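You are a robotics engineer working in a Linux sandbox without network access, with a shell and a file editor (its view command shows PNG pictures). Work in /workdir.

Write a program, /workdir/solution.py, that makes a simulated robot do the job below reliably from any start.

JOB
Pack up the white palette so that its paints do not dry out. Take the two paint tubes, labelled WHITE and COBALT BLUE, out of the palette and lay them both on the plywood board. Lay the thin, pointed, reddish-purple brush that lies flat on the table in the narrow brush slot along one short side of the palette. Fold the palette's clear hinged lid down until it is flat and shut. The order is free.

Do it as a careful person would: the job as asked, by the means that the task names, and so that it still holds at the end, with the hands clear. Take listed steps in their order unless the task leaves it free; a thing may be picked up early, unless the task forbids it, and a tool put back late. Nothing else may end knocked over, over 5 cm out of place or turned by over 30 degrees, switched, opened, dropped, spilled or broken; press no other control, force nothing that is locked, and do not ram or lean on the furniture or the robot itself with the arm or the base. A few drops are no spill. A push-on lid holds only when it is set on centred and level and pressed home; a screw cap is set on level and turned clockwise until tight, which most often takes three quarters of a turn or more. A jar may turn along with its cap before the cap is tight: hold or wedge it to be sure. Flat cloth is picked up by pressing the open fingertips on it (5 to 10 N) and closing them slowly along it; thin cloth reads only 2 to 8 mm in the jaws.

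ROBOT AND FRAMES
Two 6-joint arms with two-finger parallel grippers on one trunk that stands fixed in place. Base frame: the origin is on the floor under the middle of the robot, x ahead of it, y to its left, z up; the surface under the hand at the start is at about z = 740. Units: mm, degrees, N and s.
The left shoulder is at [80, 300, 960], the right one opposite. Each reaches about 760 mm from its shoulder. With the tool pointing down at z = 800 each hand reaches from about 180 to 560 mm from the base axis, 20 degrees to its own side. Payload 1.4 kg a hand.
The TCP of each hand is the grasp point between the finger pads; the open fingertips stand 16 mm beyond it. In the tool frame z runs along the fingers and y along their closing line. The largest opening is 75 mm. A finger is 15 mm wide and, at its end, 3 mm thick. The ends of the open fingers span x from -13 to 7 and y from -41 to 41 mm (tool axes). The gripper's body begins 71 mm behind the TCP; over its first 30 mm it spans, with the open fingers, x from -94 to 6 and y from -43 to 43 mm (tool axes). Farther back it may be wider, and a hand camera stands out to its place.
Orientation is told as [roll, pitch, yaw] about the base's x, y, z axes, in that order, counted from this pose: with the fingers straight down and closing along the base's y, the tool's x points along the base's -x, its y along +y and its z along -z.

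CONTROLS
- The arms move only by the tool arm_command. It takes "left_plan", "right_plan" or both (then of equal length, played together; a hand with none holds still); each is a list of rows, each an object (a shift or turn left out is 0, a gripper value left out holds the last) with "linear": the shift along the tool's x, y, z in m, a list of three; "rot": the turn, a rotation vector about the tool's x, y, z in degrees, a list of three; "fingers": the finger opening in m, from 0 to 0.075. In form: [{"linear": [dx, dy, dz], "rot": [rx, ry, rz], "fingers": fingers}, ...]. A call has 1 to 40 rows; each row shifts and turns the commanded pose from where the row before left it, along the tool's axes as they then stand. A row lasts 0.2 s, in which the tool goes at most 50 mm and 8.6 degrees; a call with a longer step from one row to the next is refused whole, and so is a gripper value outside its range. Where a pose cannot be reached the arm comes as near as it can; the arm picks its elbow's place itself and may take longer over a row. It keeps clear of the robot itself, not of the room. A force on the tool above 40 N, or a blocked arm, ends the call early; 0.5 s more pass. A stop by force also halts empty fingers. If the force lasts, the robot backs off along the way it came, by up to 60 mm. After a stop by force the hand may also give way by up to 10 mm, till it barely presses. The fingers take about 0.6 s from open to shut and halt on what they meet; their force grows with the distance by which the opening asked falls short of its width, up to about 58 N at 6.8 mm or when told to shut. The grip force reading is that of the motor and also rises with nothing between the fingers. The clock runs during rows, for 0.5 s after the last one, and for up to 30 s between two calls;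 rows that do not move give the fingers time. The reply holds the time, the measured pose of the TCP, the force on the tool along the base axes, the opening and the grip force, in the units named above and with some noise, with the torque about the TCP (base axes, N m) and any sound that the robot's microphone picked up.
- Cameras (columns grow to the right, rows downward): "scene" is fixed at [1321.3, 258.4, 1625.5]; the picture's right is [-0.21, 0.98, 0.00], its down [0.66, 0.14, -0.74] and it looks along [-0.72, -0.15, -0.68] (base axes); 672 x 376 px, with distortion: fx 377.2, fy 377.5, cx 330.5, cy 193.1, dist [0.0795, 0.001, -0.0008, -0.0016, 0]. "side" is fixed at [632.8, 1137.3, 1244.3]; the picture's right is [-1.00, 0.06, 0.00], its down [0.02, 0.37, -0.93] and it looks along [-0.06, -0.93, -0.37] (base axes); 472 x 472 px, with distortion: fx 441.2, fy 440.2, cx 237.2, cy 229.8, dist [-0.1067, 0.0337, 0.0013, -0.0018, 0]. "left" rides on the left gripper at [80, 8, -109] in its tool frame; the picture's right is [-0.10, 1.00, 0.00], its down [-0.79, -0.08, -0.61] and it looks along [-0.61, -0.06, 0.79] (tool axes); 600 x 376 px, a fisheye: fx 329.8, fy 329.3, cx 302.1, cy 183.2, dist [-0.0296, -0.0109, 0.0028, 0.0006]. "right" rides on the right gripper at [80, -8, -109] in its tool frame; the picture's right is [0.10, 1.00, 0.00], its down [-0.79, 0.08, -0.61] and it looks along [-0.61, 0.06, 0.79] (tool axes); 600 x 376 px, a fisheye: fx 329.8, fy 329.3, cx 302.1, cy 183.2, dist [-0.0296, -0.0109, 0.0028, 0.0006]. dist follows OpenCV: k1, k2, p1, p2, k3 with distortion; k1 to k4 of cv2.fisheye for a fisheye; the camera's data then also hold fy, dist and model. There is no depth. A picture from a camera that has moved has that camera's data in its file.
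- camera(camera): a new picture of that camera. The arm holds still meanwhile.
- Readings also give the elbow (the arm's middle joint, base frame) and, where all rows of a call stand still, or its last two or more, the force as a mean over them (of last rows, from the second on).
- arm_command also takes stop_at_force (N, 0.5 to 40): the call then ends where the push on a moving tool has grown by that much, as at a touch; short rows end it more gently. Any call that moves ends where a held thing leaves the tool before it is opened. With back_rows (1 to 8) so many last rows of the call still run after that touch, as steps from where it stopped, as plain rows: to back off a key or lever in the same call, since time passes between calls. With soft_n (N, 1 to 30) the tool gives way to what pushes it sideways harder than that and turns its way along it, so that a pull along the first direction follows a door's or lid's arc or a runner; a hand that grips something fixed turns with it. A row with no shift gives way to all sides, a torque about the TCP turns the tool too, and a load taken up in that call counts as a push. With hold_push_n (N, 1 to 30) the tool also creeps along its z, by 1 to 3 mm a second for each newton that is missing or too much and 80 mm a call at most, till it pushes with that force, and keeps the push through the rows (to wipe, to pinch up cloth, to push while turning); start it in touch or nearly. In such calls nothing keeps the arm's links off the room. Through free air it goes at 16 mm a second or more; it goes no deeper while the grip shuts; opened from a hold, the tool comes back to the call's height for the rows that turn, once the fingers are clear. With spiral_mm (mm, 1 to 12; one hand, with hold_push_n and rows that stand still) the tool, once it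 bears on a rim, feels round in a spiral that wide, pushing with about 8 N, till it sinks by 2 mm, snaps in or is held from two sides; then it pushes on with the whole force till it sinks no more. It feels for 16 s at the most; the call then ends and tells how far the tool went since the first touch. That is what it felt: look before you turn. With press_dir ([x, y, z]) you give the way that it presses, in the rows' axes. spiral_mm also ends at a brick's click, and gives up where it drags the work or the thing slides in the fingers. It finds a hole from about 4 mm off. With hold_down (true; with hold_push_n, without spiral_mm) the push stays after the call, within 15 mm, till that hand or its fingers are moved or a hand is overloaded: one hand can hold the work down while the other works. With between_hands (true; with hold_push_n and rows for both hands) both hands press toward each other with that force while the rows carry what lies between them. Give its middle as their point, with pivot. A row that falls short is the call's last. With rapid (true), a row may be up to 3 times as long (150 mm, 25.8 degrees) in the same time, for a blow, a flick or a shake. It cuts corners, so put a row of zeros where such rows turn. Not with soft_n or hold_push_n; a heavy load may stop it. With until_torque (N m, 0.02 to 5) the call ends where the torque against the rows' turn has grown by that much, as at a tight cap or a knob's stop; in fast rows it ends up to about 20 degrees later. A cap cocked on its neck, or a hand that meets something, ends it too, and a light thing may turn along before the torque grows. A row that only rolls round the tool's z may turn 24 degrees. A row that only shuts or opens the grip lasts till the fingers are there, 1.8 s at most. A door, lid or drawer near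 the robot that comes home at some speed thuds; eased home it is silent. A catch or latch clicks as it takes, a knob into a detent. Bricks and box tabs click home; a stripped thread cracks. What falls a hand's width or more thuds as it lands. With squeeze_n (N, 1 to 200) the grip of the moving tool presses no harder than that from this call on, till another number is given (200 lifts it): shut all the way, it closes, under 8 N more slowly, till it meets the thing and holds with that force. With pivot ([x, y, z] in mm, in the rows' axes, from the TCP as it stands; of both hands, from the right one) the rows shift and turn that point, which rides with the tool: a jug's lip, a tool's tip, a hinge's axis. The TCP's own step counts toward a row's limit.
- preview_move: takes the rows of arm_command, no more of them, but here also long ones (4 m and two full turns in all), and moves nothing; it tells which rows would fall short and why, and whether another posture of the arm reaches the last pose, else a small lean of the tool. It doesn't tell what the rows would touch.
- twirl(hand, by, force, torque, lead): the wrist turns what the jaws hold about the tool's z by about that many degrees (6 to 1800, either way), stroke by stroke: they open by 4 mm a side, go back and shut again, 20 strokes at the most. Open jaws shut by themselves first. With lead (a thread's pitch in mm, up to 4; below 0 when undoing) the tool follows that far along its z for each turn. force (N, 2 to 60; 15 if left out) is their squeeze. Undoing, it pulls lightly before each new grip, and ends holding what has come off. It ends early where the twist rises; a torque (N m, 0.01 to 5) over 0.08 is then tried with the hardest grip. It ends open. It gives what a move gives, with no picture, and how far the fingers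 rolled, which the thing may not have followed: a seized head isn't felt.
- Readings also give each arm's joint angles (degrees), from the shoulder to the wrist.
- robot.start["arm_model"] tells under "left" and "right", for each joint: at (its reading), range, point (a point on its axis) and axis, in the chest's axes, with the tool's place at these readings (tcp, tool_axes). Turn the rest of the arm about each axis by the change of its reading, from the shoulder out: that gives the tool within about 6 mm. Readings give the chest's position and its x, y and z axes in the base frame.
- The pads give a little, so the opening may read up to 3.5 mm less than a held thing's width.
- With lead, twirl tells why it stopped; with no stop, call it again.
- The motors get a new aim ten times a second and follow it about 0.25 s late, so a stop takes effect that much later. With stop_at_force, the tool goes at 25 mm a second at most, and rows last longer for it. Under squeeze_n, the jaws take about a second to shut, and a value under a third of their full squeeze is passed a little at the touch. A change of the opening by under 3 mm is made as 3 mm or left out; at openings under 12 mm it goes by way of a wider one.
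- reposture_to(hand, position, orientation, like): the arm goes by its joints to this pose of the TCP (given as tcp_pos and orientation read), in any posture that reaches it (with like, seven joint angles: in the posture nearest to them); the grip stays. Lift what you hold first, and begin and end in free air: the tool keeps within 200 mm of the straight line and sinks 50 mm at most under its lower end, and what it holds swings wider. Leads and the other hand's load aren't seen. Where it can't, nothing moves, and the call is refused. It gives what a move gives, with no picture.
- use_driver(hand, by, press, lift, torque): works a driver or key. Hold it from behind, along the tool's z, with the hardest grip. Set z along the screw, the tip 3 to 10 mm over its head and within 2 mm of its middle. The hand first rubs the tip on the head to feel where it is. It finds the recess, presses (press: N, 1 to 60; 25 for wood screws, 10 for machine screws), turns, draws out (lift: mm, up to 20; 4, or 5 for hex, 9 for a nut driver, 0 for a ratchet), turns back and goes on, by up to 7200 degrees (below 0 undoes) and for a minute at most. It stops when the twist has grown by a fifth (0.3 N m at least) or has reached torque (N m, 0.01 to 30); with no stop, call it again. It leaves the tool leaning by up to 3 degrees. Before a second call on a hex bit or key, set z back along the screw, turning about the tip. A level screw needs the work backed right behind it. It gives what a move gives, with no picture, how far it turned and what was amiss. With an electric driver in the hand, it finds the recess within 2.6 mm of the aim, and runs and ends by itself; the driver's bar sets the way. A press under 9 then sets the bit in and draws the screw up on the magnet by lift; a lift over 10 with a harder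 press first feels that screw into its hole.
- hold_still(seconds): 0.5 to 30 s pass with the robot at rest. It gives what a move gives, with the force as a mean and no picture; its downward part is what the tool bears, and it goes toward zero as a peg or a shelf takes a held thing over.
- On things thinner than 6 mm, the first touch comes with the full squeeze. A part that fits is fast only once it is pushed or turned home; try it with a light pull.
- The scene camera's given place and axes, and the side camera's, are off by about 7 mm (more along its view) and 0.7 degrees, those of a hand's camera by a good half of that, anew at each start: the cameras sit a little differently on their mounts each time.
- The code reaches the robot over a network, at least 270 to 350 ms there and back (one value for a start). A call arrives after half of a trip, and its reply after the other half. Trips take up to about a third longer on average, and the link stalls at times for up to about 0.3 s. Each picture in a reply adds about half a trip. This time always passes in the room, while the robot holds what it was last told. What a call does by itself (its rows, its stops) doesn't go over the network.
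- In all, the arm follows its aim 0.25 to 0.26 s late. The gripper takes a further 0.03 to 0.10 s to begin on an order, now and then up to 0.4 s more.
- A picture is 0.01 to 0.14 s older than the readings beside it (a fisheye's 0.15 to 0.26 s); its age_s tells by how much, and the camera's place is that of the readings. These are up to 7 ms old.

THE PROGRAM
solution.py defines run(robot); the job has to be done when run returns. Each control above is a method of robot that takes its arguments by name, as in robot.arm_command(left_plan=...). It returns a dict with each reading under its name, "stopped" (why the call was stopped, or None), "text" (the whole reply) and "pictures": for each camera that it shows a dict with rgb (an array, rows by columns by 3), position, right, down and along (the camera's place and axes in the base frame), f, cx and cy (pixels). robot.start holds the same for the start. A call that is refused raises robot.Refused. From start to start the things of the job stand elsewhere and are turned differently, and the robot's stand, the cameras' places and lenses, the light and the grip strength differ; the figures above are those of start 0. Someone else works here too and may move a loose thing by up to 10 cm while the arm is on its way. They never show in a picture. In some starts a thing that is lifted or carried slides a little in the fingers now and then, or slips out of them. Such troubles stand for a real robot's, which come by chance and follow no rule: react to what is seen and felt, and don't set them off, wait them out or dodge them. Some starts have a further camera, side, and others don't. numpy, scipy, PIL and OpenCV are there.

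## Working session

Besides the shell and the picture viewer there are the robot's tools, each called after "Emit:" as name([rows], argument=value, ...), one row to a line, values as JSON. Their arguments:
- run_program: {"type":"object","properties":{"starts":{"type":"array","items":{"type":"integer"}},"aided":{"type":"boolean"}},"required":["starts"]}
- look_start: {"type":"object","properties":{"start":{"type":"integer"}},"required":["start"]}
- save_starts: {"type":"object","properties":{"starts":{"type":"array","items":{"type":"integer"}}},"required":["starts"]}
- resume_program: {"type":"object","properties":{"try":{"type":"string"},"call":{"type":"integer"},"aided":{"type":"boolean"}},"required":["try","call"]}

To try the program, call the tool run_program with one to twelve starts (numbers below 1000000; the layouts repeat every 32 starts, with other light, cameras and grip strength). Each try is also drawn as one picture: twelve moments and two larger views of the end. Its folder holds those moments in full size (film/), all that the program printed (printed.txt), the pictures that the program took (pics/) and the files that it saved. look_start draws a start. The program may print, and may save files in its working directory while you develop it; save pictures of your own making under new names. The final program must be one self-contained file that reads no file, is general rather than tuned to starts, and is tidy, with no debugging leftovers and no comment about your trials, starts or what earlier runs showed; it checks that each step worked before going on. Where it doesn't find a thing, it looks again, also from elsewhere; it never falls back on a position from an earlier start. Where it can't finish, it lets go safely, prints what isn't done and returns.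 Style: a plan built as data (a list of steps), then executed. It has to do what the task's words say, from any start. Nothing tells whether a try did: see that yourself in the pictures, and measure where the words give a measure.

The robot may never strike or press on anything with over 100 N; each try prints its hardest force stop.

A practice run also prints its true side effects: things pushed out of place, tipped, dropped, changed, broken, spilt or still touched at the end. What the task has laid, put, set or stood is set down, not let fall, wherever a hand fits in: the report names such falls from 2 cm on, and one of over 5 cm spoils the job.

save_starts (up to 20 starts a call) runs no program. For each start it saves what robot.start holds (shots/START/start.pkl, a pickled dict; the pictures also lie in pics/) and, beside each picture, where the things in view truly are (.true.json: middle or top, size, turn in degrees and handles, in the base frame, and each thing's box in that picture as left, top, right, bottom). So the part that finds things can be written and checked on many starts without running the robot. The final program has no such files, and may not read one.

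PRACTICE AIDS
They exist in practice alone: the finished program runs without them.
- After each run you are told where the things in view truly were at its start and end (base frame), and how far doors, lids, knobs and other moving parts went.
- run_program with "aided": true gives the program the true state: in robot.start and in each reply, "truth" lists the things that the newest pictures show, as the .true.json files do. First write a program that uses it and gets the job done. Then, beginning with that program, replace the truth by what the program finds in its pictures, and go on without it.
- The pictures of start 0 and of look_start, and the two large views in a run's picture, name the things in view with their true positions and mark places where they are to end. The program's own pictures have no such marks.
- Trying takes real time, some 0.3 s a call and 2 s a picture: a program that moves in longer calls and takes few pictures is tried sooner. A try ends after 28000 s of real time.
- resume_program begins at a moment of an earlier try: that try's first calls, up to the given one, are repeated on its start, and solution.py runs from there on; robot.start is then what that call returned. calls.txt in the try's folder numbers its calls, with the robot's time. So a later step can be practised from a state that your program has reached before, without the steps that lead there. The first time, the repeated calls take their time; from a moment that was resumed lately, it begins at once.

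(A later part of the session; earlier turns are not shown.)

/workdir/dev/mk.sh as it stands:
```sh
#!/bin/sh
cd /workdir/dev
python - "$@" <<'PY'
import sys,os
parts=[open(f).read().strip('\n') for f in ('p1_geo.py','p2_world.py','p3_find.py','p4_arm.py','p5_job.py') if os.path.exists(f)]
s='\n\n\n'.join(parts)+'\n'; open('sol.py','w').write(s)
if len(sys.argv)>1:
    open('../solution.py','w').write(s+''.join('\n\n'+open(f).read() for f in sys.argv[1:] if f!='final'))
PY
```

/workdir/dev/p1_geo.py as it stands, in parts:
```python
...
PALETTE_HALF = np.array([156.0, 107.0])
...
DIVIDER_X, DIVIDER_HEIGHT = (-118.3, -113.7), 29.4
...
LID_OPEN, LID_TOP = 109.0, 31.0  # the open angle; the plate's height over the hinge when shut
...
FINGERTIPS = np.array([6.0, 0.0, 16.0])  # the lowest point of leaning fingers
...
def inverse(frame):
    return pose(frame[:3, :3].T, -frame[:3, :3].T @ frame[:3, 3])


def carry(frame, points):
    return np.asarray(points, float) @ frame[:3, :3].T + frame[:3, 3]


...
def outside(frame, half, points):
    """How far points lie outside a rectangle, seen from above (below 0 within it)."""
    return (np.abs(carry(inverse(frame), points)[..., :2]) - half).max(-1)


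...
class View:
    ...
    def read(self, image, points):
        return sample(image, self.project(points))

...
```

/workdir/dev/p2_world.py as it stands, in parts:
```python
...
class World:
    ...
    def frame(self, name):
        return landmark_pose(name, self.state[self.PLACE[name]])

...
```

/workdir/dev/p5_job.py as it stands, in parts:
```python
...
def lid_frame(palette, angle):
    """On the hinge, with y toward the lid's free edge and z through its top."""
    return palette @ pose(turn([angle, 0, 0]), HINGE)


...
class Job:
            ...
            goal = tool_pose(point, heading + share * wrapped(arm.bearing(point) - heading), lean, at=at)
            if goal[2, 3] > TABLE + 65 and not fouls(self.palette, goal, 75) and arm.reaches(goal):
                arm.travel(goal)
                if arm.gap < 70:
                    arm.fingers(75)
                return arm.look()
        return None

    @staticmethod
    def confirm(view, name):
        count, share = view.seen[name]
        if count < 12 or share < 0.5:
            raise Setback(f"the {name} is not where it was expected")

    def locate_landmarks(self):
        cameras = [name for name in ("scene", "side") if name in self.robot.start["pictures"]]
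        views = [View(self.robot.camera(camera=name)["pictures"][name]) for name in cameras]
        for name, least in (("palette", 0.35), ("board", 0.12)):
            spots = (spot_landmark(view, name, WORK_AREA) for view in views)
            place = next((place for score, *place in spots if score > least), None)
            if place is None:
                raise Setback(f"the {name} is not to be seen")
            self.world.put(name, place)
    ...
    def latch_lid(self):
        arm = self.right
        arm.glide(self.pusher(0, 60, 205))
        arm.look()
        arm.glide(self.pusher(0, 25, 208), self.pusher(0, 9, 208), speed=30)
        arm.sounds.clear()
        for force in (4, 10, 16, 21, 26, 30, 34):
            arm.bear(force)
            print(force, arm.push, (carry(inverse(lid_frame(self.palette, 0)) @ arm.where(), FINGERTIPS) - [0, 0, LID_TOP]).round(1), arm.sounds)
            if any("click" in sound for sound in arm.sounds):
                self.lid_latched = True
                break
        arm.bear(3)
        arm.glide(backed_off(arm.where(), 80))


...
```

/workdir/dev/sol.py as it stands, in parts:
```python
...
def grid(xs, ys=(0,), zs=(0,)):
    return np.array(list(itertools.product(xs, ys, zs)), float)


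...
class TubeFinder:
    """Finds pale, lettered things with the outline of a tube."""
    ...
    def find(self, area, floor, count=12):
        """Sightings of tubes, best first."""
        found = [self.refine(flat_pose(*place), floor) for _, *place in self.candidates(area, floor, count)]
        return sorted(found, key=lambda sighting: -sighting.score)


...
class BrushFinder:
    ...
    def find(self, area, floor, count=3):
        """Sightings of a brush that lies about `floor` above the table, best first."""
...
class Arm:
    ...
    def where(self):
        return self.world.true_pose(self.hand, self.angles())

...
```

```bash
cd /workdir; cut -c1-190 runs/008_start1/trace.txt
```

```text
6 A.look  view 26/0.27 73/0.97 [498.2, -30.3, 0.1, 0.2, 495.8, 393.5, 91.0, 0.0] (1.2s)
8 A.look  view 77/0.45 38/0.95 [498.5, -31.4, 0.0, 0.2, 495.6, 392.4, 91.0, 0.0] 
8 W.learn_fingertips  True [0.2, -0.8, -0.3] 
10 A.look  view 112/0.80 66/0.97 [499.7, -30.9, -0.1, 0.1, 496.9, 392.9, 91.0, -0.0] 
10 B.find  [brush 0.40 <457.8 184.7 744.0 h-4.4 p-0.0>, brush 0.40 <404.4 188.9 744.0 h175.6 p0.0>, brush 0.40 <457.7 184.7 744.0 h-4.4 p-0.0>, brush 0.40 <457.6 184.7 744.0 h-4.4 p-0.0>] 
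12 A.look  view 102/0.79 61/0.95 [500.1, -31.0, -0.0, 0.1, 497.0, 393.0, 91.0, -0.0] 
12 B.find  [brush 0.95 <410.7 188.5 744.0 h175.7 p-0.0>, brush 0.95 <410.9 188.4 744.0 h175.7 p0.0>, brush 0.95 <410.7 188.4 744.0 h175.7 p-0.0>, brush 0.38 <457.6 185.0 744.0 h-4.3 p-0.0>] 
12 J.locate_brush  <410.7 188.5 744.0 h175.7 p-0.0> 
12 J.plan_grip  Grip(0,-4,14,0) 
14 A.fingers 24 None gap 24.0 push 1.45 tip [395.5, 190.1, 812.7] [] 
15 A.look  view 83/0.66 49/0.96 [500.5, -31.3, 0.0, 0.1, 496.9, 392.5, 91.0, -0.0] 
17 A.settle  [0.8, -0.3, 1.2] gap 24.0 push 1.4 tip [404.4, 188.6, 759.1] [] 
21 A.settle  [-0.0, -0.4, -2.1] gap 24.0 push 6.5 tip [407.7, 188.5, 742.6] [] 
22 A.bear 3 None gap 24.0 push 3.41 tip [407.7, 188.3, 742.8] [] 
23 A.fingers 0 None gap 7.0 push 3.13 tip [407.8, 188.1, 742.8] [] 
23 J.grasp  <2.8 -0.0 15.6 h-0.0 p-13.9> 
26 A.settle  [0.9, -0.5, 0.1] gap 7.0 push 2.2 tip [406.9, 188.5, 786.7] [] 
28 A.look  view 42/0.88 0/0.00 [500.0, -31.7, -0.0, 0.1, 496.6, 392.1, 91.0, -0.0] 
33 A.settle  [0.5, -0.4, -0.3] gap 7.0 push -2.1 tip [364.4, -28.1, 783.3] [] 
35 A.settle  [-0.1, -0.6, 0.6] gap 7.0 push 1.3 tip [365.1, -28.1, 752.4] [] 
36 A.fingers 14 None gap 13.8 push 1.37 tip [365.2, -28.1, 752.4] [] 
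39 A.fingers 75 None gap 75.1 push -1.33 tip [365.1, 5.9, 889.5] [] 
40 A.look  view 77/0.97 0/0.00 [500.2, -31.3, 0.0, 0.1, 496.7, 392.3, 91.0, -0.0] 
40 B.find  [brush 0.76 <362.8 -35.8 744.0 h89.8 p0.0>, brush 0.76 <362.8 -35.8 744.0 h89.8 p-0.0>, brush 0.76 <362.8 -35.8 744.0 h89.8 p0.0>, brush 0.31 <362.7 -68.8 744.0 h-90.2 p-0.0>] 
42 A.look  view 93/0.73 0/0.00 [500.2, -31.1, -0.0, 0.1, 497.0, 392.2, 91.0, -0.0] 
42 B.find  [brush 0.86 <363.9 -35.9 744.0 h89.4 p-0.0>, brush 0.86 <363.9 -35.9 744.0 h89.4 p-0.0>, brush 0.86 <363.9 -35.9 744.0 h89.4 p0.0>, brush 0.34 <363.6 -71.9 744.0 h-90.6 p-0.0>] 
42 J.locate_brush  <363.0 -34.1 748.8 h89.7 p1.5> 
42 J.board_holds  False 
44 A.look  view 80/0.95 27/1.00 [500.9, -30.5, 0.1, 0.1, 496.2, 391.7, 91.0, -0.0] 
44 T.find  [blue tube 1.00 <493.3 2.1 753.9 h164.0 p8.9>, white tube 1.00 <489.3 -43.0 754.4 h159.6 p9.4>, white tube 0.84 <442.1 -138.3 752.7 h2.6 p7.7>, white tube 0.78 <504.8 -48.2 755.9 
44 J.locate_loose_tube  [<493.3 2.1 753.9 h164.0 p8.9>, 5.0] 
44 J.plan_grip  Grip(14,-16,14,0) 
46 A.look  view 67/0.88 31/0.87 [501.2, -30.5, 0.1, 0.1, 495.9, 391.7, 91.0, -0.0] 
47 A.fingers 42 None gap 42.1 push 1.42 tip [465.6, 9.9, 833.8] [] 
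52 A.settle  [-0.4, 0.3, -2.9] gap 42.1 push -0.1 tip [474.2, 7.3, 778.8] [] 
54 A.settle  [0.4, -0.1, 0.4] gap 42.1 push 0.9 tip [476.6, 6.8, 747.7] [] 
55 A.fingers 0 None gap 28.6 push 1.38 tip [480.2, 6.0, 747.9] [] 
55 J.grasp  <-12.3 0.0 14.1 h0.0 p-22.7> 
55 J.spot_on_board  [<60.0 30.0 14.0 h109.5 p0.0>, <54.8 44.6 24.5 h109.5 p-14.7>] 
57 A.settle  [-0.2, -0.1, 0.6] gap 28.6 push -2.2 tip [480.4, 6.1, 784.9] [] 
59 A.look  view 0/0.00 54/0.94 [500.9, -30.2, 0.2, 0.1, 495.7, 392.5, 91.0, -0.0] 
61 A.settle  [0.9, -0.4, -0.4] gap 28.6 push 1.8 tip [447.5, 446.4, 747.9] [] 
62 A.bear 2.5 None gap 28.6 push 1.93 tip [447.3, 446.2, 747.9] [] 
63 A.fingers 48 None gap 47.5 push 2.19 tip [447.7, 444.8, 747.8] [] 
66 A.fingers 75 None gap 74.5 push -1.43 tip [423.3, 435.0, 907.8] [] 
67 A.look  view 31/0.13 76/1.00 [500.6, -30.3, 0.2, 0.1, 496.3, 392.7, 91.0, -0.0] 
67 T.find  [blue tube 1.00 <464.6 451.5 753.2 h-160.0 p7.2>, white tube 0.55 <437.7 438.4 754.7 h31.6 p8.7>, blue tube 0.54 <419.6 428.8 753.8 h33.4 p7.8>, blue tube 0.50 <417.7 439.6 754.9 
67 J.board_holds  True 
67 J.board_holds  False 
69 A.look  view 80/0.93 27/0.96 [500.3, -30.5, 0.1, 0.1, 496.2, 392.5, 91.0, -0.0] 
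69 T.find  [white tube 1.00 <489.2 -43.7 752.6 h159.3 p7.6>, white tube 1.00 <488.6 -42.9 754.5 h159.4 p9.5>, white tube 0.87 <446.1 -137.3 754.1 h3.6 p9.1>, white tube 0.82 <510.8 -51.2 754
69 J.locate_loose_tube  [<489.2 -43.7 752.6 h159.3 p7.6>, 5.0] 
69 J.plan_grip  Grip(14,-21,18,0) 
71 A.look  view 75/0.93 7/1.00 [500.0, -30.8, 0.1, 0.1, 496.1, 392.3, 90.9, -0.0] 
72 A.fingers 42 None gap 41.6 push -0.31 tip [460.2, -31.3, 826.0] [] 
73 A.settle  [1.0, -0.4, -0.3] gap 41.6 push 2.5 tip [468.3, -35.9, 774.4] [] 
77 A.settle  [-1.1, 1.2, -1.1] gap 41.6 push 1.2 tip [474.6, -39.2, 747.6] [] 
78 A.fingers 0 None gap 28.4 push 1.51 tip [474.6, -38.9, 747.6] [] 
78 J.grasp  <-10.1 0.0 16.0 h-0.0 p-26.0> 
78 J.spot_on_board  [<-15.0 30.0 14.0 h99.7 p0.0>, <-17.4 44.4 26.1 h99.8 p-18.3>] 
80 A.settle  [0.4, 0.7, -0.7] gap 28.4 push -3.0 tip [474.1, -39.6, 787.7] [] 
82 A.look  view 26/0.42 64/1.00 [499.7, -30.8, 0.1, 0.1, 496.2, 393.0, 91.0, -0.0] 
84 A.settle  [1.1, -0.4, 1.1] gap 28.4 push 0.8 tip [450.2, 374.9, 747.9] [] 
85 A.bear 2.5 None gap 28.4 push 0.91 tip [448.8, 374.4, 747.3] [] 
86 A.fingers 48 None gap 48.3 push 1.37 tip [449.0, 372.7, 747.7] [] 
89 A.fingers 75 None gap 75.1 push -1.23 tip [421.3, 402.9, 906.5] [] 
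90 A.look  view 52/0.27 69/0.96 [499.6, -30.4, 0.1, 0.1, 496.2, 393.0, 91.0, -0.0] 
90 T.find  [blue tube 1.00 <464.4 452.0 753.0 h-160.0 p7.0>, white tube 0.98 <467.8 377.0 753.2 h-169.2 p7.2>, white tube 0.60 <448.7 372.0 754.4 h22.7 p8.4>, white tube 0.58 <498.1 420.1 75
90 J.board_holds  True 
91 A.fingers 0 None gap 0.0 push 0.19 tip [421.4, 403.6, 906.4] [] 
93 A.look  view 94/0.66 96/0.97 [501.4, -29.0, 0.2, 0.1, 496.9, 393.7, 91.1, -0.0] (1.2s)
94 A.fingers 0 None gap 0.0 push -1.23 tip [367.8, -285.8, 1021.5] [] 
109 A.look  view 89/0.94 79/0.92 [501.3, -28.9, 0.3, 0.1, 495.9, 393.3, 91.2, -0.0] 
111 A.bear 4 None gap 0.0 push 3.73 tip [429.8, 65.6, 796.4] [] 
112 A.bear 10 None gap 0.0 push 9.11 tip [429.4, 65.4, 793.9] [] 
113 A.bear 16 None gap 0.0 push 11.87 tip [428.8, 65.3, 786.7] ['heard: click'] 
114 A.bear 3 None gap 0.0 push 2.69 tip [430.4, 66.7, 789.1] ['heard: click'] 
```

View /workdir/runs/008_start1/film.png

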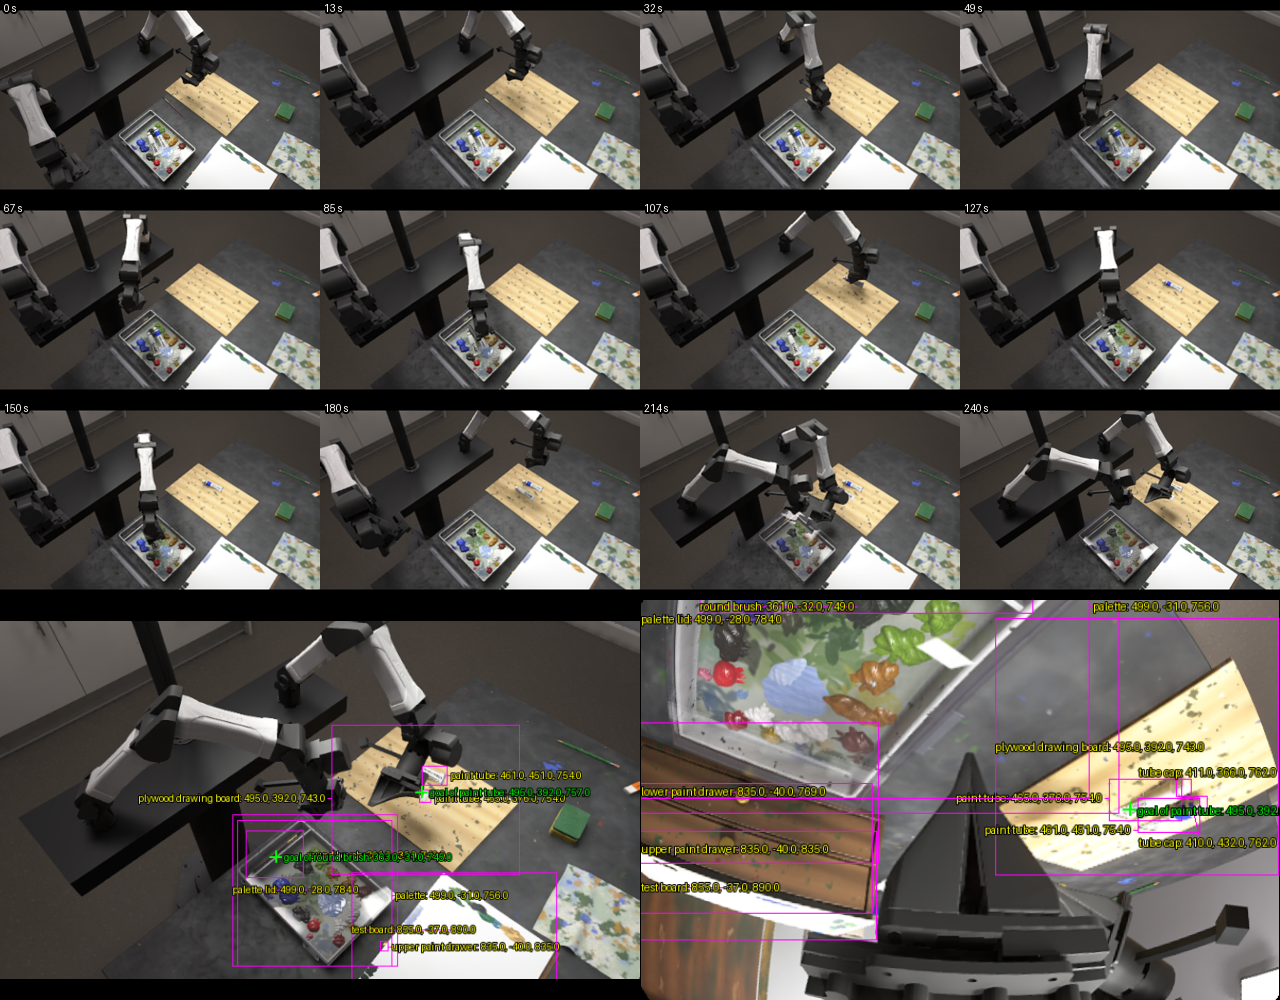

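```bash
cd /workdir/dev; python - <<'EOF'
p=open('p5_job.py').read()
p=p.replace('''    @staticmethod
    def tubes_in(view, area, floor, least=0.85):
        found = []
        for sighting in TubeFinder(view).find(area, floor) if view else ():
            apart = all(outside(other.frame, (70, 20), sighting.frame[:3, 3]) > 0 for other in found)
            if sighting.score >= least and apart:
''','''    def tubes_in(self, view, area, floor, least=0.85):
        """The distinct tubes in a view. The palette's walls look much like one, so more is asked there."""
        found = []
        for sighting in TubeFinder(view).find(area, floor) if view else ():
            apart = all(outside(other.frame, (70, 20), sighting.frame[:3, 3]) > 0 for other in found)
            points = carry(sighting.frame, grid((-50, 0, 55), (-8, 8)))
            beyond = outside(self.palette, PALETTE_HALF, points)
            among_paints = beyond.max() < -3 and carry(inverse(self.palette), points)[:, 0].min() > DIVIDER_X[1]
            if apart and sighting.score >= (least if among_paints or beyond.min() > 25 else 0.95):
''')
p=p.replace('''            print(force, arm.push, (carry(inverse(lid_frame(self.palette, 0)) @ arm.where(), FINGERTIPS) - [0, 0, LID_TOP]).round(1), arm.sounds)\n''','')
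open('p5_job.py','w').write(p)
EOF
./mk.sh dbg.py
```

```text
(no output)
```

Emit:
run_program(starts=[0,2,9,10,18,22,26,29], aided=true)

```text
start 0: the program ran to its end; ended at 233 s after 117 calls; force stops 0; side effects: palette was pushed out of place; picture: runs/009_start0/film.png
truly, at the start (base frame, mm): round brush middle [481.0, 74.0, 744.0], turned 3.0 degrees; palette brush slot top [415.0, -130.0, 745.0], turned 90.0 degrees; paint tube middle [522.0, -151.0, 753.0], turned -106.0 degrees; plywood drawing board middle [607.0, 344.0, 743.0], turned -164.0 degrees; paint tube middle [528.0, -106.0, 756.0], turned -102.0 degrees; palette lid middle [550.0, -311.0, 853.0], turned to 109.0 degrees (shut 0.0, open 109.0); tube cap middle [469.0, -136.0, 761.0], turned -106.0 degrees; tube cap middle [475.0, -94.0, 766.0], turned -102.0 degrees; palette middle [550.0, -130.0, 756.0], turned 90.0 degrees
truly, at the end (base frame, mm): round brush middle [413.0, -52.0, 749.0], turned -96.0 degrees; palette brush slot top [415.0, -58.0, 745.0], turned 84.0 degrees; paint tube middle [575.0, 317.0, 754.0], turned -88.0 degrees; plywood drawing board middle [607.0, 344.0, 743.0], turned -165.0 degrees; paint tube middle [574.0, 396.0, 754.0], turned -81.0 degrees; palette lid middle [550.0, -69.0, 784.0], turned to -0.0 degrees (shut 0.0, open 109.0); palette middle [550.0, -72.0, 756.0], turned 84.0 degrees; tube cap middle [520.0, 316.0, 762.0], turned -88.0 degrees; tube cap middle [520.0, 387.0, 762.0], turned -81.0 degrees; upper paint drawer middle [885.0, -140.0, 835.0], slid to 0.0 (shut 0.0, open 155.0); test board middle [905.0, -137.0, 890.0], turned -175.0 degrees
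truly, parts that move: palette lid turns from 0 (shut) to 109 (open) degrees: 109 at the start, -0 to 109 on the way, -0 at the end; upper paint drawer slides from 0 (shut) to 155 (open) mm: 0 at the start, 0 to 0 on the way, 0 at the end; lower paint drawer slides from 0 (shut) to 155 (open) mm: 0 at the start, 0 to 0 on the way, 0 at the end
Done.

start 2: the program ran to its end; ended at 334 s after 162 calls; force stops 1, the hardest at 40 N; side effects: none; picture: runs/009_start2/film.png
truly, at the start (base frame, mm): round brush middle [457.0, 140.0, 744.0], turned -144.0 degrees; palette brush slot top [313.0, -31.0, 745.0], turned 90.0 degrees; paint tube middle [438.0, -44.0, 753.0], turned -110.0 degrees; plywood drawing board middle [435.0, 491.0, 743.0], turned -98.0 degrees; paint tube middle [441.0, 1.0, 754.0], turned -107.0 degrees; palette lid middle [449.0, -212.0, 853.0], turned to 109.0 degrees (shut 0.0, open 109.0); tube cap middle [388.0, 17.0, 762.0], turned -107.0 degrees; tube cap middle [386.0, -25.0, 761.0], turned -110.0 degrees; palette middle [449.0, -31.0, 756.0], turned 90.0 degrees
truly, at the end (base frame, mm): round brush middle [314.0, -30.0, 749.0], turned 91.0 degrees; palette brush slot top [313.0, -32.0, 745.0], turned 90.0 degrees; paint tube middle [402.0, 557.0, 754.0], turned -52.0 degrees; plywood drawing board middle [435.0, 491.0, 743.0], turned -99.0 degrees; paint tube middle [413.0, 475.0, 754.0], turned -63.0 degrees; palette lid middle [448.0, -29.0, 784.0], turned to -0.0 degrees (shut 0.0, open 109.0); palette middle [448.0, -32.0, 756.0], turned 90.0 degrees; tube cap middle [364.0, 451.0, 762.0], turned -63.0 degrees; tube cap middle [358.0, 523.0, 762.0], turned -52.0 degrees; upper paint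 drawer middle [785.0, -40.0, 835.0], slid to 0.0 (shut 0.0, open 155.0); lower paint drawer middle [785.0, -40.0, 769.0], slid to 0.0 (shut 0.0, open 155.0); test board middle [805.0, -37.0, 890.0], turned -175.0 degrees; paint chest middle [817.0, -38.0, 814.0], turned -175.0 degrees
truly, parts that move: palette lid turns from 0 (shut) to 109 (open) degrees: 109 at the start, -0 to 109 on the way, -0 at the end; upper paint drawer slides from 0 (shut) to 155 (open) mm: 0 at the start, 0 to 0 on the way, 0 at the end; lower paint drawer slides from 0 (shut) to 155 (open) mm: 0 at the start, 0 to 0 on the way, 0 at the end
one tube on the board: the left arm stopped: stopped in row 22 (left hand): the held thing left the tool; the commanded pose is now the measured one
lid latched: the right arm stopped: stopped in row 2 (right hand): the force on the tool passed its limit at 40 N (the readings are from after the stop); the commanded pose is now the measured one
Not done: lid latched

start 9: the program ran to its end; ended at 234 s after 111 calls; force stops 0; side effects: none; picture: runs/009_start9/film.png
truly, at the start (base frame, mm): round brush middle [341.0, 96.0, 744.0], turned 84.0 degrees; palette brush slot top [363.0, -81.0, 745.0], turned 90.0 degrees; paint tube middle [488.0, -94.0, 753.0], turned -110.0 degrees; plywood drawing board middle [551.0, 428.0, 743.0], turned -178.0 degrees; paint tube middle [491.0, -49.0, 754.0], turned -107.0 degrees; palette lid middle [499.0, -262.0, 853.0], turned to 109.0 degrees (shut 0.0, open 109.0); tube cap middle [436.0, -75.0, 761.0], turned -110.0 degrees; palette middle [499.0, -81.0, 756.0], turned 90.0 degrees; tube cap middle [438.0, -33.0, 762.0], turned -107.0 degrees
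truly, at the end (base frame, mm): round brush middle [362.0, -82.0, 749.0], turned 89.0 degrees; palette brush slot top [363.0, -81.0, 745.0], turned 90.0 degrees; paint tube middle [520.0, 411.0, 754.0], turned -75.0 degrees; plywood drawing board middle [551.0, 428.0, 743.0], turned -178.0 degrees; paint tube middle [517.0, 487.0, 754.0], turned -65.0 degrees; palette lid middle [499.0, -78.0, 784.0], turned to -0.0 degrees (shut 0.0, open 109.0); palette middle [499.0, -81.0, 756.0], turned 90.0 degrees; tube cap middle [467.0, 397.0, 762.0], turned -75.0 degrees; tube cap middle [467.0, 463.0, 762.0], turned -65.0 degrees; upper paint drawer middle [835.0, -90.0, 835.0], slid to 0.0 (shut 0.0, open 155.0); test board middle [855.0, -87.0, 890.0], turned -175.0 degrees; lower paint drawer middle [835.0, -90.0, 769.0], slid to 0.0 (shut 0.0, open 155.0)
truly, parts that move: palette lid turns from 0 (shut) to 109 (open) degrees: 109 at the start, -0 to 109 on the way, -0 at the end; upper paint drawer slides from 0 (shut) to 155 (open) mm: 0 at the start, 0 to 0 on the way, 0 at the end; lower paint drawer slides from 0 (shut) to 155 (open) mm: 0 at the start, 0 to 0 on the way, 0 at the end
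Done.

start 10: the program ran to its end; ended at 292 s after 150 calls; force stops 0; side effects: none; picture: runs/009_start10/film.png
truly, at the start (base frame, mm): round brush middle [414.0, 90.0, 744.0], turned 161.0 degrees; palette brush slot top [363.0, -81.0, 745.0], turned 90.0 degrees; paint tube middle [488.0, -94.0, 753.0], turned -110.0 degrees; plywood drawing board middle [532.0, 393.0, 743.0], turned -81.0 degrees; paint tube middle [491.0, -49.0, 754.0], turned -107.0 degrees; palette lid middle [499.0, -262.0, 853.0], turned to 109.0 degrees (shut 0.0, open 109.0); tube cap middle [436.0, -75.0, 761.0], turned -110.0 degrees; palette middle [499.0, -81.0, 756.0], turned 90.0 degrees; tube cap middle [438.0, -33.0, 762.0], turned -107.0 degrees
truly, at the end (base frame, mm): round brush middle [363.0, -85.0, 749.0], turned 90.0 degrees; palette brush slot top [363.0, -81.0, 745.0], turned 90.0 degrees; paint tube middle [505.0, 450.0, 754.0], turned -72.0 degrees; plywood drawing board middle [532.0, 393.0, 743.0], turned -81.0 degrees; paint tube middle [506.0, 376.0, 754.0], turned -80.0 degrees; palette lid middle [499.0, -262.0, 853.0], turned to 109.0 degrees (shut 0.0, open 109.0); tube cap middle [452.0, 366.0, 762.0], turned -80.0 degrees; tube cap middle [453.0, 433.0, 762.0], turned -72.0 degrees
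truly, parts that move: palette lid turns from 0 (shut) to 109 (open) degrees: 109 at the start, 109 to 109 on the way, 109 at the end; upper paint drawer slides from 0 (shut) to 155 (open) mm: 0 at the start, 0 to 0 on the way, 0 at the end; lower paint drawer slides from 0 (shut) to 155 (open) mm: 0 at the start, 0 to 0 on the way, 0 at the end
both tubes on the board: no tube is to be seen off the board
both tubes on the board: no tube is to be seen off the board
both tubes on the board: no tube is to be seen off the board
both tubes on the board: no tube is to be seen off the board
Not done: both tubes on the board

start 18: the program ran to its end; ended at 285 s after 135 calls; force stops 0; side effects: none; picture: runs/009_start18/film.png
truly, at the start (base frame, mm): round brush middle [605.0, 74.0, 744.0], turned 41.0 degrees; palette brush slot top [415.0, -81.0, 747.0], turned 90.0 degrees; paint tube middle [529.0, -98.0, 755.0], turned -109.0 degrees; plywood drawing board middle [554.0, 456.0, 743.0], turned 159.0 degrees; paint tube middle [536.0, -52.0, 756.0], turned -117.0 degrees; palette lid middle [550.0, -264.0, 851.0], turned to 109.0 degrees (shut 0.0, open 109.0); tube cap middle [487.0, -27.0, 765.0], turned -117.0 degrees; tube cap middle [477.0, -80.0, 763.0], turned -109.0 degrees; palette middle [550.0, -81.0, 758.0], turned 90.0 degrees
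truly, at the end (base frame, mm): round brush middle [408.0, -107.0, 749.0], turned -85.0 degrees; palette brush slot top [407.0, -108.0, 745.0], turned 94.0 degrees; paint tube middle [543.0, 430.0, 754.0], turned -74.0 degrees; plywood drawing board middle [554.0, 456.0, 743.0], turned 159.0 degrees; paint tube middle [527.0, 510.0, 754.0], turned -63.0 degrees; palette lid middle [542.0, -96.0, 784.0], turned to -0.0 degrees (shut 0.0, open 109.0); palette middle [542.0, -99.0, 756.0], turned 94.0 degrees; tube cap middle [491.0, 414.0, 762.0], turned -74.0 degrees; tube cap middle [478.0, 484.0, 762.0], turned -63.0 degrees; upper paint drawer middle [885.0, -90.0, 835.0], slid to 0.0 (shut 0.0, open 155.0); lower paint drawer middle [885.0, -90.0, 769.0], slid to 0.0 (shut 0.0, open 155.0); test board middle [905.0, -87.0, 890.0], turned -175.0 degrees
truly, parts that move: palette lid turns from 0 (shut) to 109 (open) degrees: 109 at the start, -0 to 109 on the way, -0 at the end; upper paint drawer slides from 0 (shut) to 155 (open) mm: 0 at the start, 0 to 0 on the way, 0 at the end; lower paint drawer slides from 0 (shut) to 155 (open) mm: 0 at the start, 0 to 0 on the way, 0 at the end
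Done.

start 22: the program ran to its end; ended at 400 s after 197 calls; force stops 0; side effects: palette was pushed out of place; picture: runs/009_start22/film.png
truly, at the start (base frame, mm): round brush middle [506.0, 79.0, 744.0], turned 138.0 degrees; palette brush slot top [315.0, -82.0, 747.0], turned 90.0 degrees; paint tube middle [435.0, -106.0, 755.0], turned -100.0 degrees; plywood drawing board middle [495.0, 464.0, 743.0], turned 175.0 degrees; paint tube middle [442.0, -54.0, 756.0], turned -114.0 degrees; palette lid middle [450.0, -264.0, 851.0], turned to 109.0 degrees (shut 0.0, open 109.0); tube cap middle [381.0, -97.0, 762.0], turned -100.0 degrees; palette middle [450.0, -83.0, 758.0], turned 90.0 degrees; tube cap middle [392.0, -32.0, 764.0], turned -114.0 degrees; upper paint drawer middle [785.0, -90.0, 835.0], slid to 0.0 (shut 0.0, open 155.0); lower paint drawer middle [785.0, -90.0, 769.0], slid to 0.0 (shut 0.0, open 155.0); test board middle [805.0, -87.0, 890.0], turned -175.0 degrees
truly, at the end (base frame, mm): round brush middle [253.0, -260.0, 749.0], turned 99.0 degrees; palette brush slot top [255.0, -265.0, 745.0], turned 99.0 degrees; paint tube middle [481.0, 454.0, 754.0], turned -68.0 degrees; plywood drawing board middle [495.0, 464.0, 743.0], turned 175.0 degrees; paint tube middle [473.0, 527.0, 754.0], turned 118.0 degrees; palette lid middle [416.0, -423.0, 853.0], turned to 109.0 degrees (shut 0.0, open 109.0); tube cap middle [425.0, 501.0, 762.0], turned 118.0 degrees; tube cap middle [430.0, 434.0, 762.0], turned -68.0 degrees; palette middle [389.0, -245.0, 756.0], turned 99.0 degrees; sponge middle [780.0, 520.0, 756.0]; pencil middle [690.0, 790.0, 744.0], turned -172.0 degrees
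truly, parts that move: palette lid turns from 0 (shut) to 109 (open) degrees: 109 at the start, 109 to 109 on the way, 109 at the end; upper paint drawer slides from 0 (shut) to 155 (open) mm: 0 at the start, 0 to 0 on the way, 0 at the end; lower paint drawer slides from 0 (shut) to 155 (open) mm: 0 at the start, 0 to 0 on the way, 0 at the end
brush in its slot: the palette is not where it was expected
brush in its slot: the palette is not where it was expected
brush in its slot: the palette is not where it was expected
brush in its slot: the way is out of the left arm's reach
one tube on the board: the tube is no longer where it was seen
one tube on the board: the left arm stopped: stopped in row 6 (left hand): the held thing left the tool; the commanded pose is now the measured one
lid folded down: the way is out of the right arm's reach
lid folded down: the way is out of the right arm's reach
lid folded down: the way is out of the right arm's reach
Not done: lid folded down

start 26: the program ran to its end; ended at 206 s after 99 calls; force stops 0; side effects: palette was pushed out of place; picture: runs/009_start26/film.png
truly, at the start (base frame, mm): round brush middle [394.0, 86.0, 744.0], turned 134.0 degrees; palette brush slot top [364.0, -81.0, 747.0], turned 90.0 degrees; paint tube middle [485.0, -99.0, 755.0], turned -107.0 degrees; plywood drawing board middle [530.0, 330.0, 743.0], turned -90.0 degrees; paint tube middle [483.0, -50.0, 756.0], turned -115.0 degrees; palette lid middle [499.0, -264.0, 851.0], turned to 109.0 degrees (shut 0.0, open 109.0); tube cap middle [433.0, -83.0, 762.0], turned -107.0 degrees; palette middle [500.0, -82.0, 758.0], turned 90.0 degrees; tube cap middle [433.0, -27.0, 765.0], turned -115.0 degrees
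truly, at the end (base frame, mm): round brush middle [366.0, -275.0, 749.0], turned 121.0 degrees; palette brush slot top [369.0, -279.0, 745.0], turned 121.0 degrees; paint tube middle [482.0, -231.0, 753.0], turned -77.0 degrees; plywood drawing board middle [530.0, 330.0, 743.0], turned -90.0 degrees; paint tube middle [502.0, 389.0, 754.0], turned -79.0 degrees; palette lid middle [579.0, -363.0, 853.0], turned to 109.0 degrees (shut 0.0, open 109.0); tube cap middle [428.0, -244.0, 761.0], turned -77.0 degrees; palette middle [485.0, -209.0, 756.0], turned 121.0 degrees; upper paint drawer middle [835.0, -90.0, 835.0], slid to 0.0 (shut 0.0, open 155.0); lower paint drawer middle [835.0, -90.0, 769.0], slid to 0.0 (shut 0.0, open 155.0)
truly, parts that move: palette lid turns from 0 (shut) to 109 (open) degrees: 109 at the start, 109 to 109 on the way, 109 at the end; upper paint drawer slides from 0 (shut) to 155 (open) mm: 0 at the start, 0 to 0 on the way, 0 at the end; lower paint drawer slides from 0 (shut) to 155 (open) mm: 0 at the start, 0 to 0 on the way, 0 at the end
brush in its slot: the way is out of the left arm's reach
both tubes on the board: there is no way to grip the thing where it lies
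both tubes on the board: there is no way to grip the thing where it lies
both tubes on the board: there is no way to grip the thing where it lies
both tubes on the board: there is no way to grip the thing where it lies
both tubes on the board: there is no way to grip the thing where it lies
Not done: both tubes on the board

start 29: the program ran to its end; ended at 227 s after 111 calls; force stops 0; side effects: none; picture: runs/009_start29/film.png
truly, at the start (base frame, mm): round brush middle [433.0, 43.0, 744.0], turned -172.0 degrees; palette brush slot top [421.0, -86.0, 745.0], turned 94.0 degrees; paint tube middle [546.0, -91.0, 753.0], turned -107.0 degrees; plywood drawing board middle [623.0, 361.0, 743.0], turned 178.0 degrees; paint tube middle [546.0, -46.0, 754.0], turned -103.0 degrees; palette lid middle [568.0, -257.0, 853.0], turned to 109.0 degrees (shut 0.0, open 109.0); tube cap middle [493.0, -76.0, 761.0], turned -107.0 degrees; tube cap middle [493.0, -33.0, 762.0], turned -103.0 degrees; palette middle [557.0, -77.0, 756.0], turned 94.0 degrees
truly, at the end (base frame, mm): round brush middle [421.0, -85.0, 749.0], turned 95.0 degrees; palette brush slot top [421.0, -86.0, 745.0], turned 94.0 degrees; paint tube middle [593.0, 348.0, 754.0], turned -84.0 degrees; plywood drawing board middle [623.0, 361.0, 743.0], turned 178.0 degrees; paint tube middle [592.0, 421.0, 754.0], turned -76.0 degrees; palette lid middle [556.0, -74.0, 784.0], turned to -0.0 degrees (shut 0.0, open 109.0); palette middle [557.0, -77.0, 756.0], turned 94.0 degrees; tube cap middle [538.0, 343.0, 762.0], turned -84.0 degrees; tube cap middle [539.0, 408.0, 762.0], turned -76.0 degrees; upper paint drawer middle [885.0, -90.0, 835.0], slid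 to 0.0 (shut 0.0, open 155.0); test board middle [905.0, -87.0, 890.0], turned -175.0 degrees; lower paint drawer middle [885.0, -90.0, 769.0], slid to 0.0 (shut 0.0, open 155.0)
truly, parts that move: palette lid turns from 0 (shut) to 109 (open) degrees: 109 at the start, 0 to 109 on the way, -0 at the end; upper paint drawer slides from 0 (shut) to 155 (open) mm: 0 at the start, 0 to 0 on the way, 0 at the end; lower paint drawer slides from 0 (shut) to 155 (open) mm: 0 at the start, 0 to 0 on the way, 0 at the end
Done.
```

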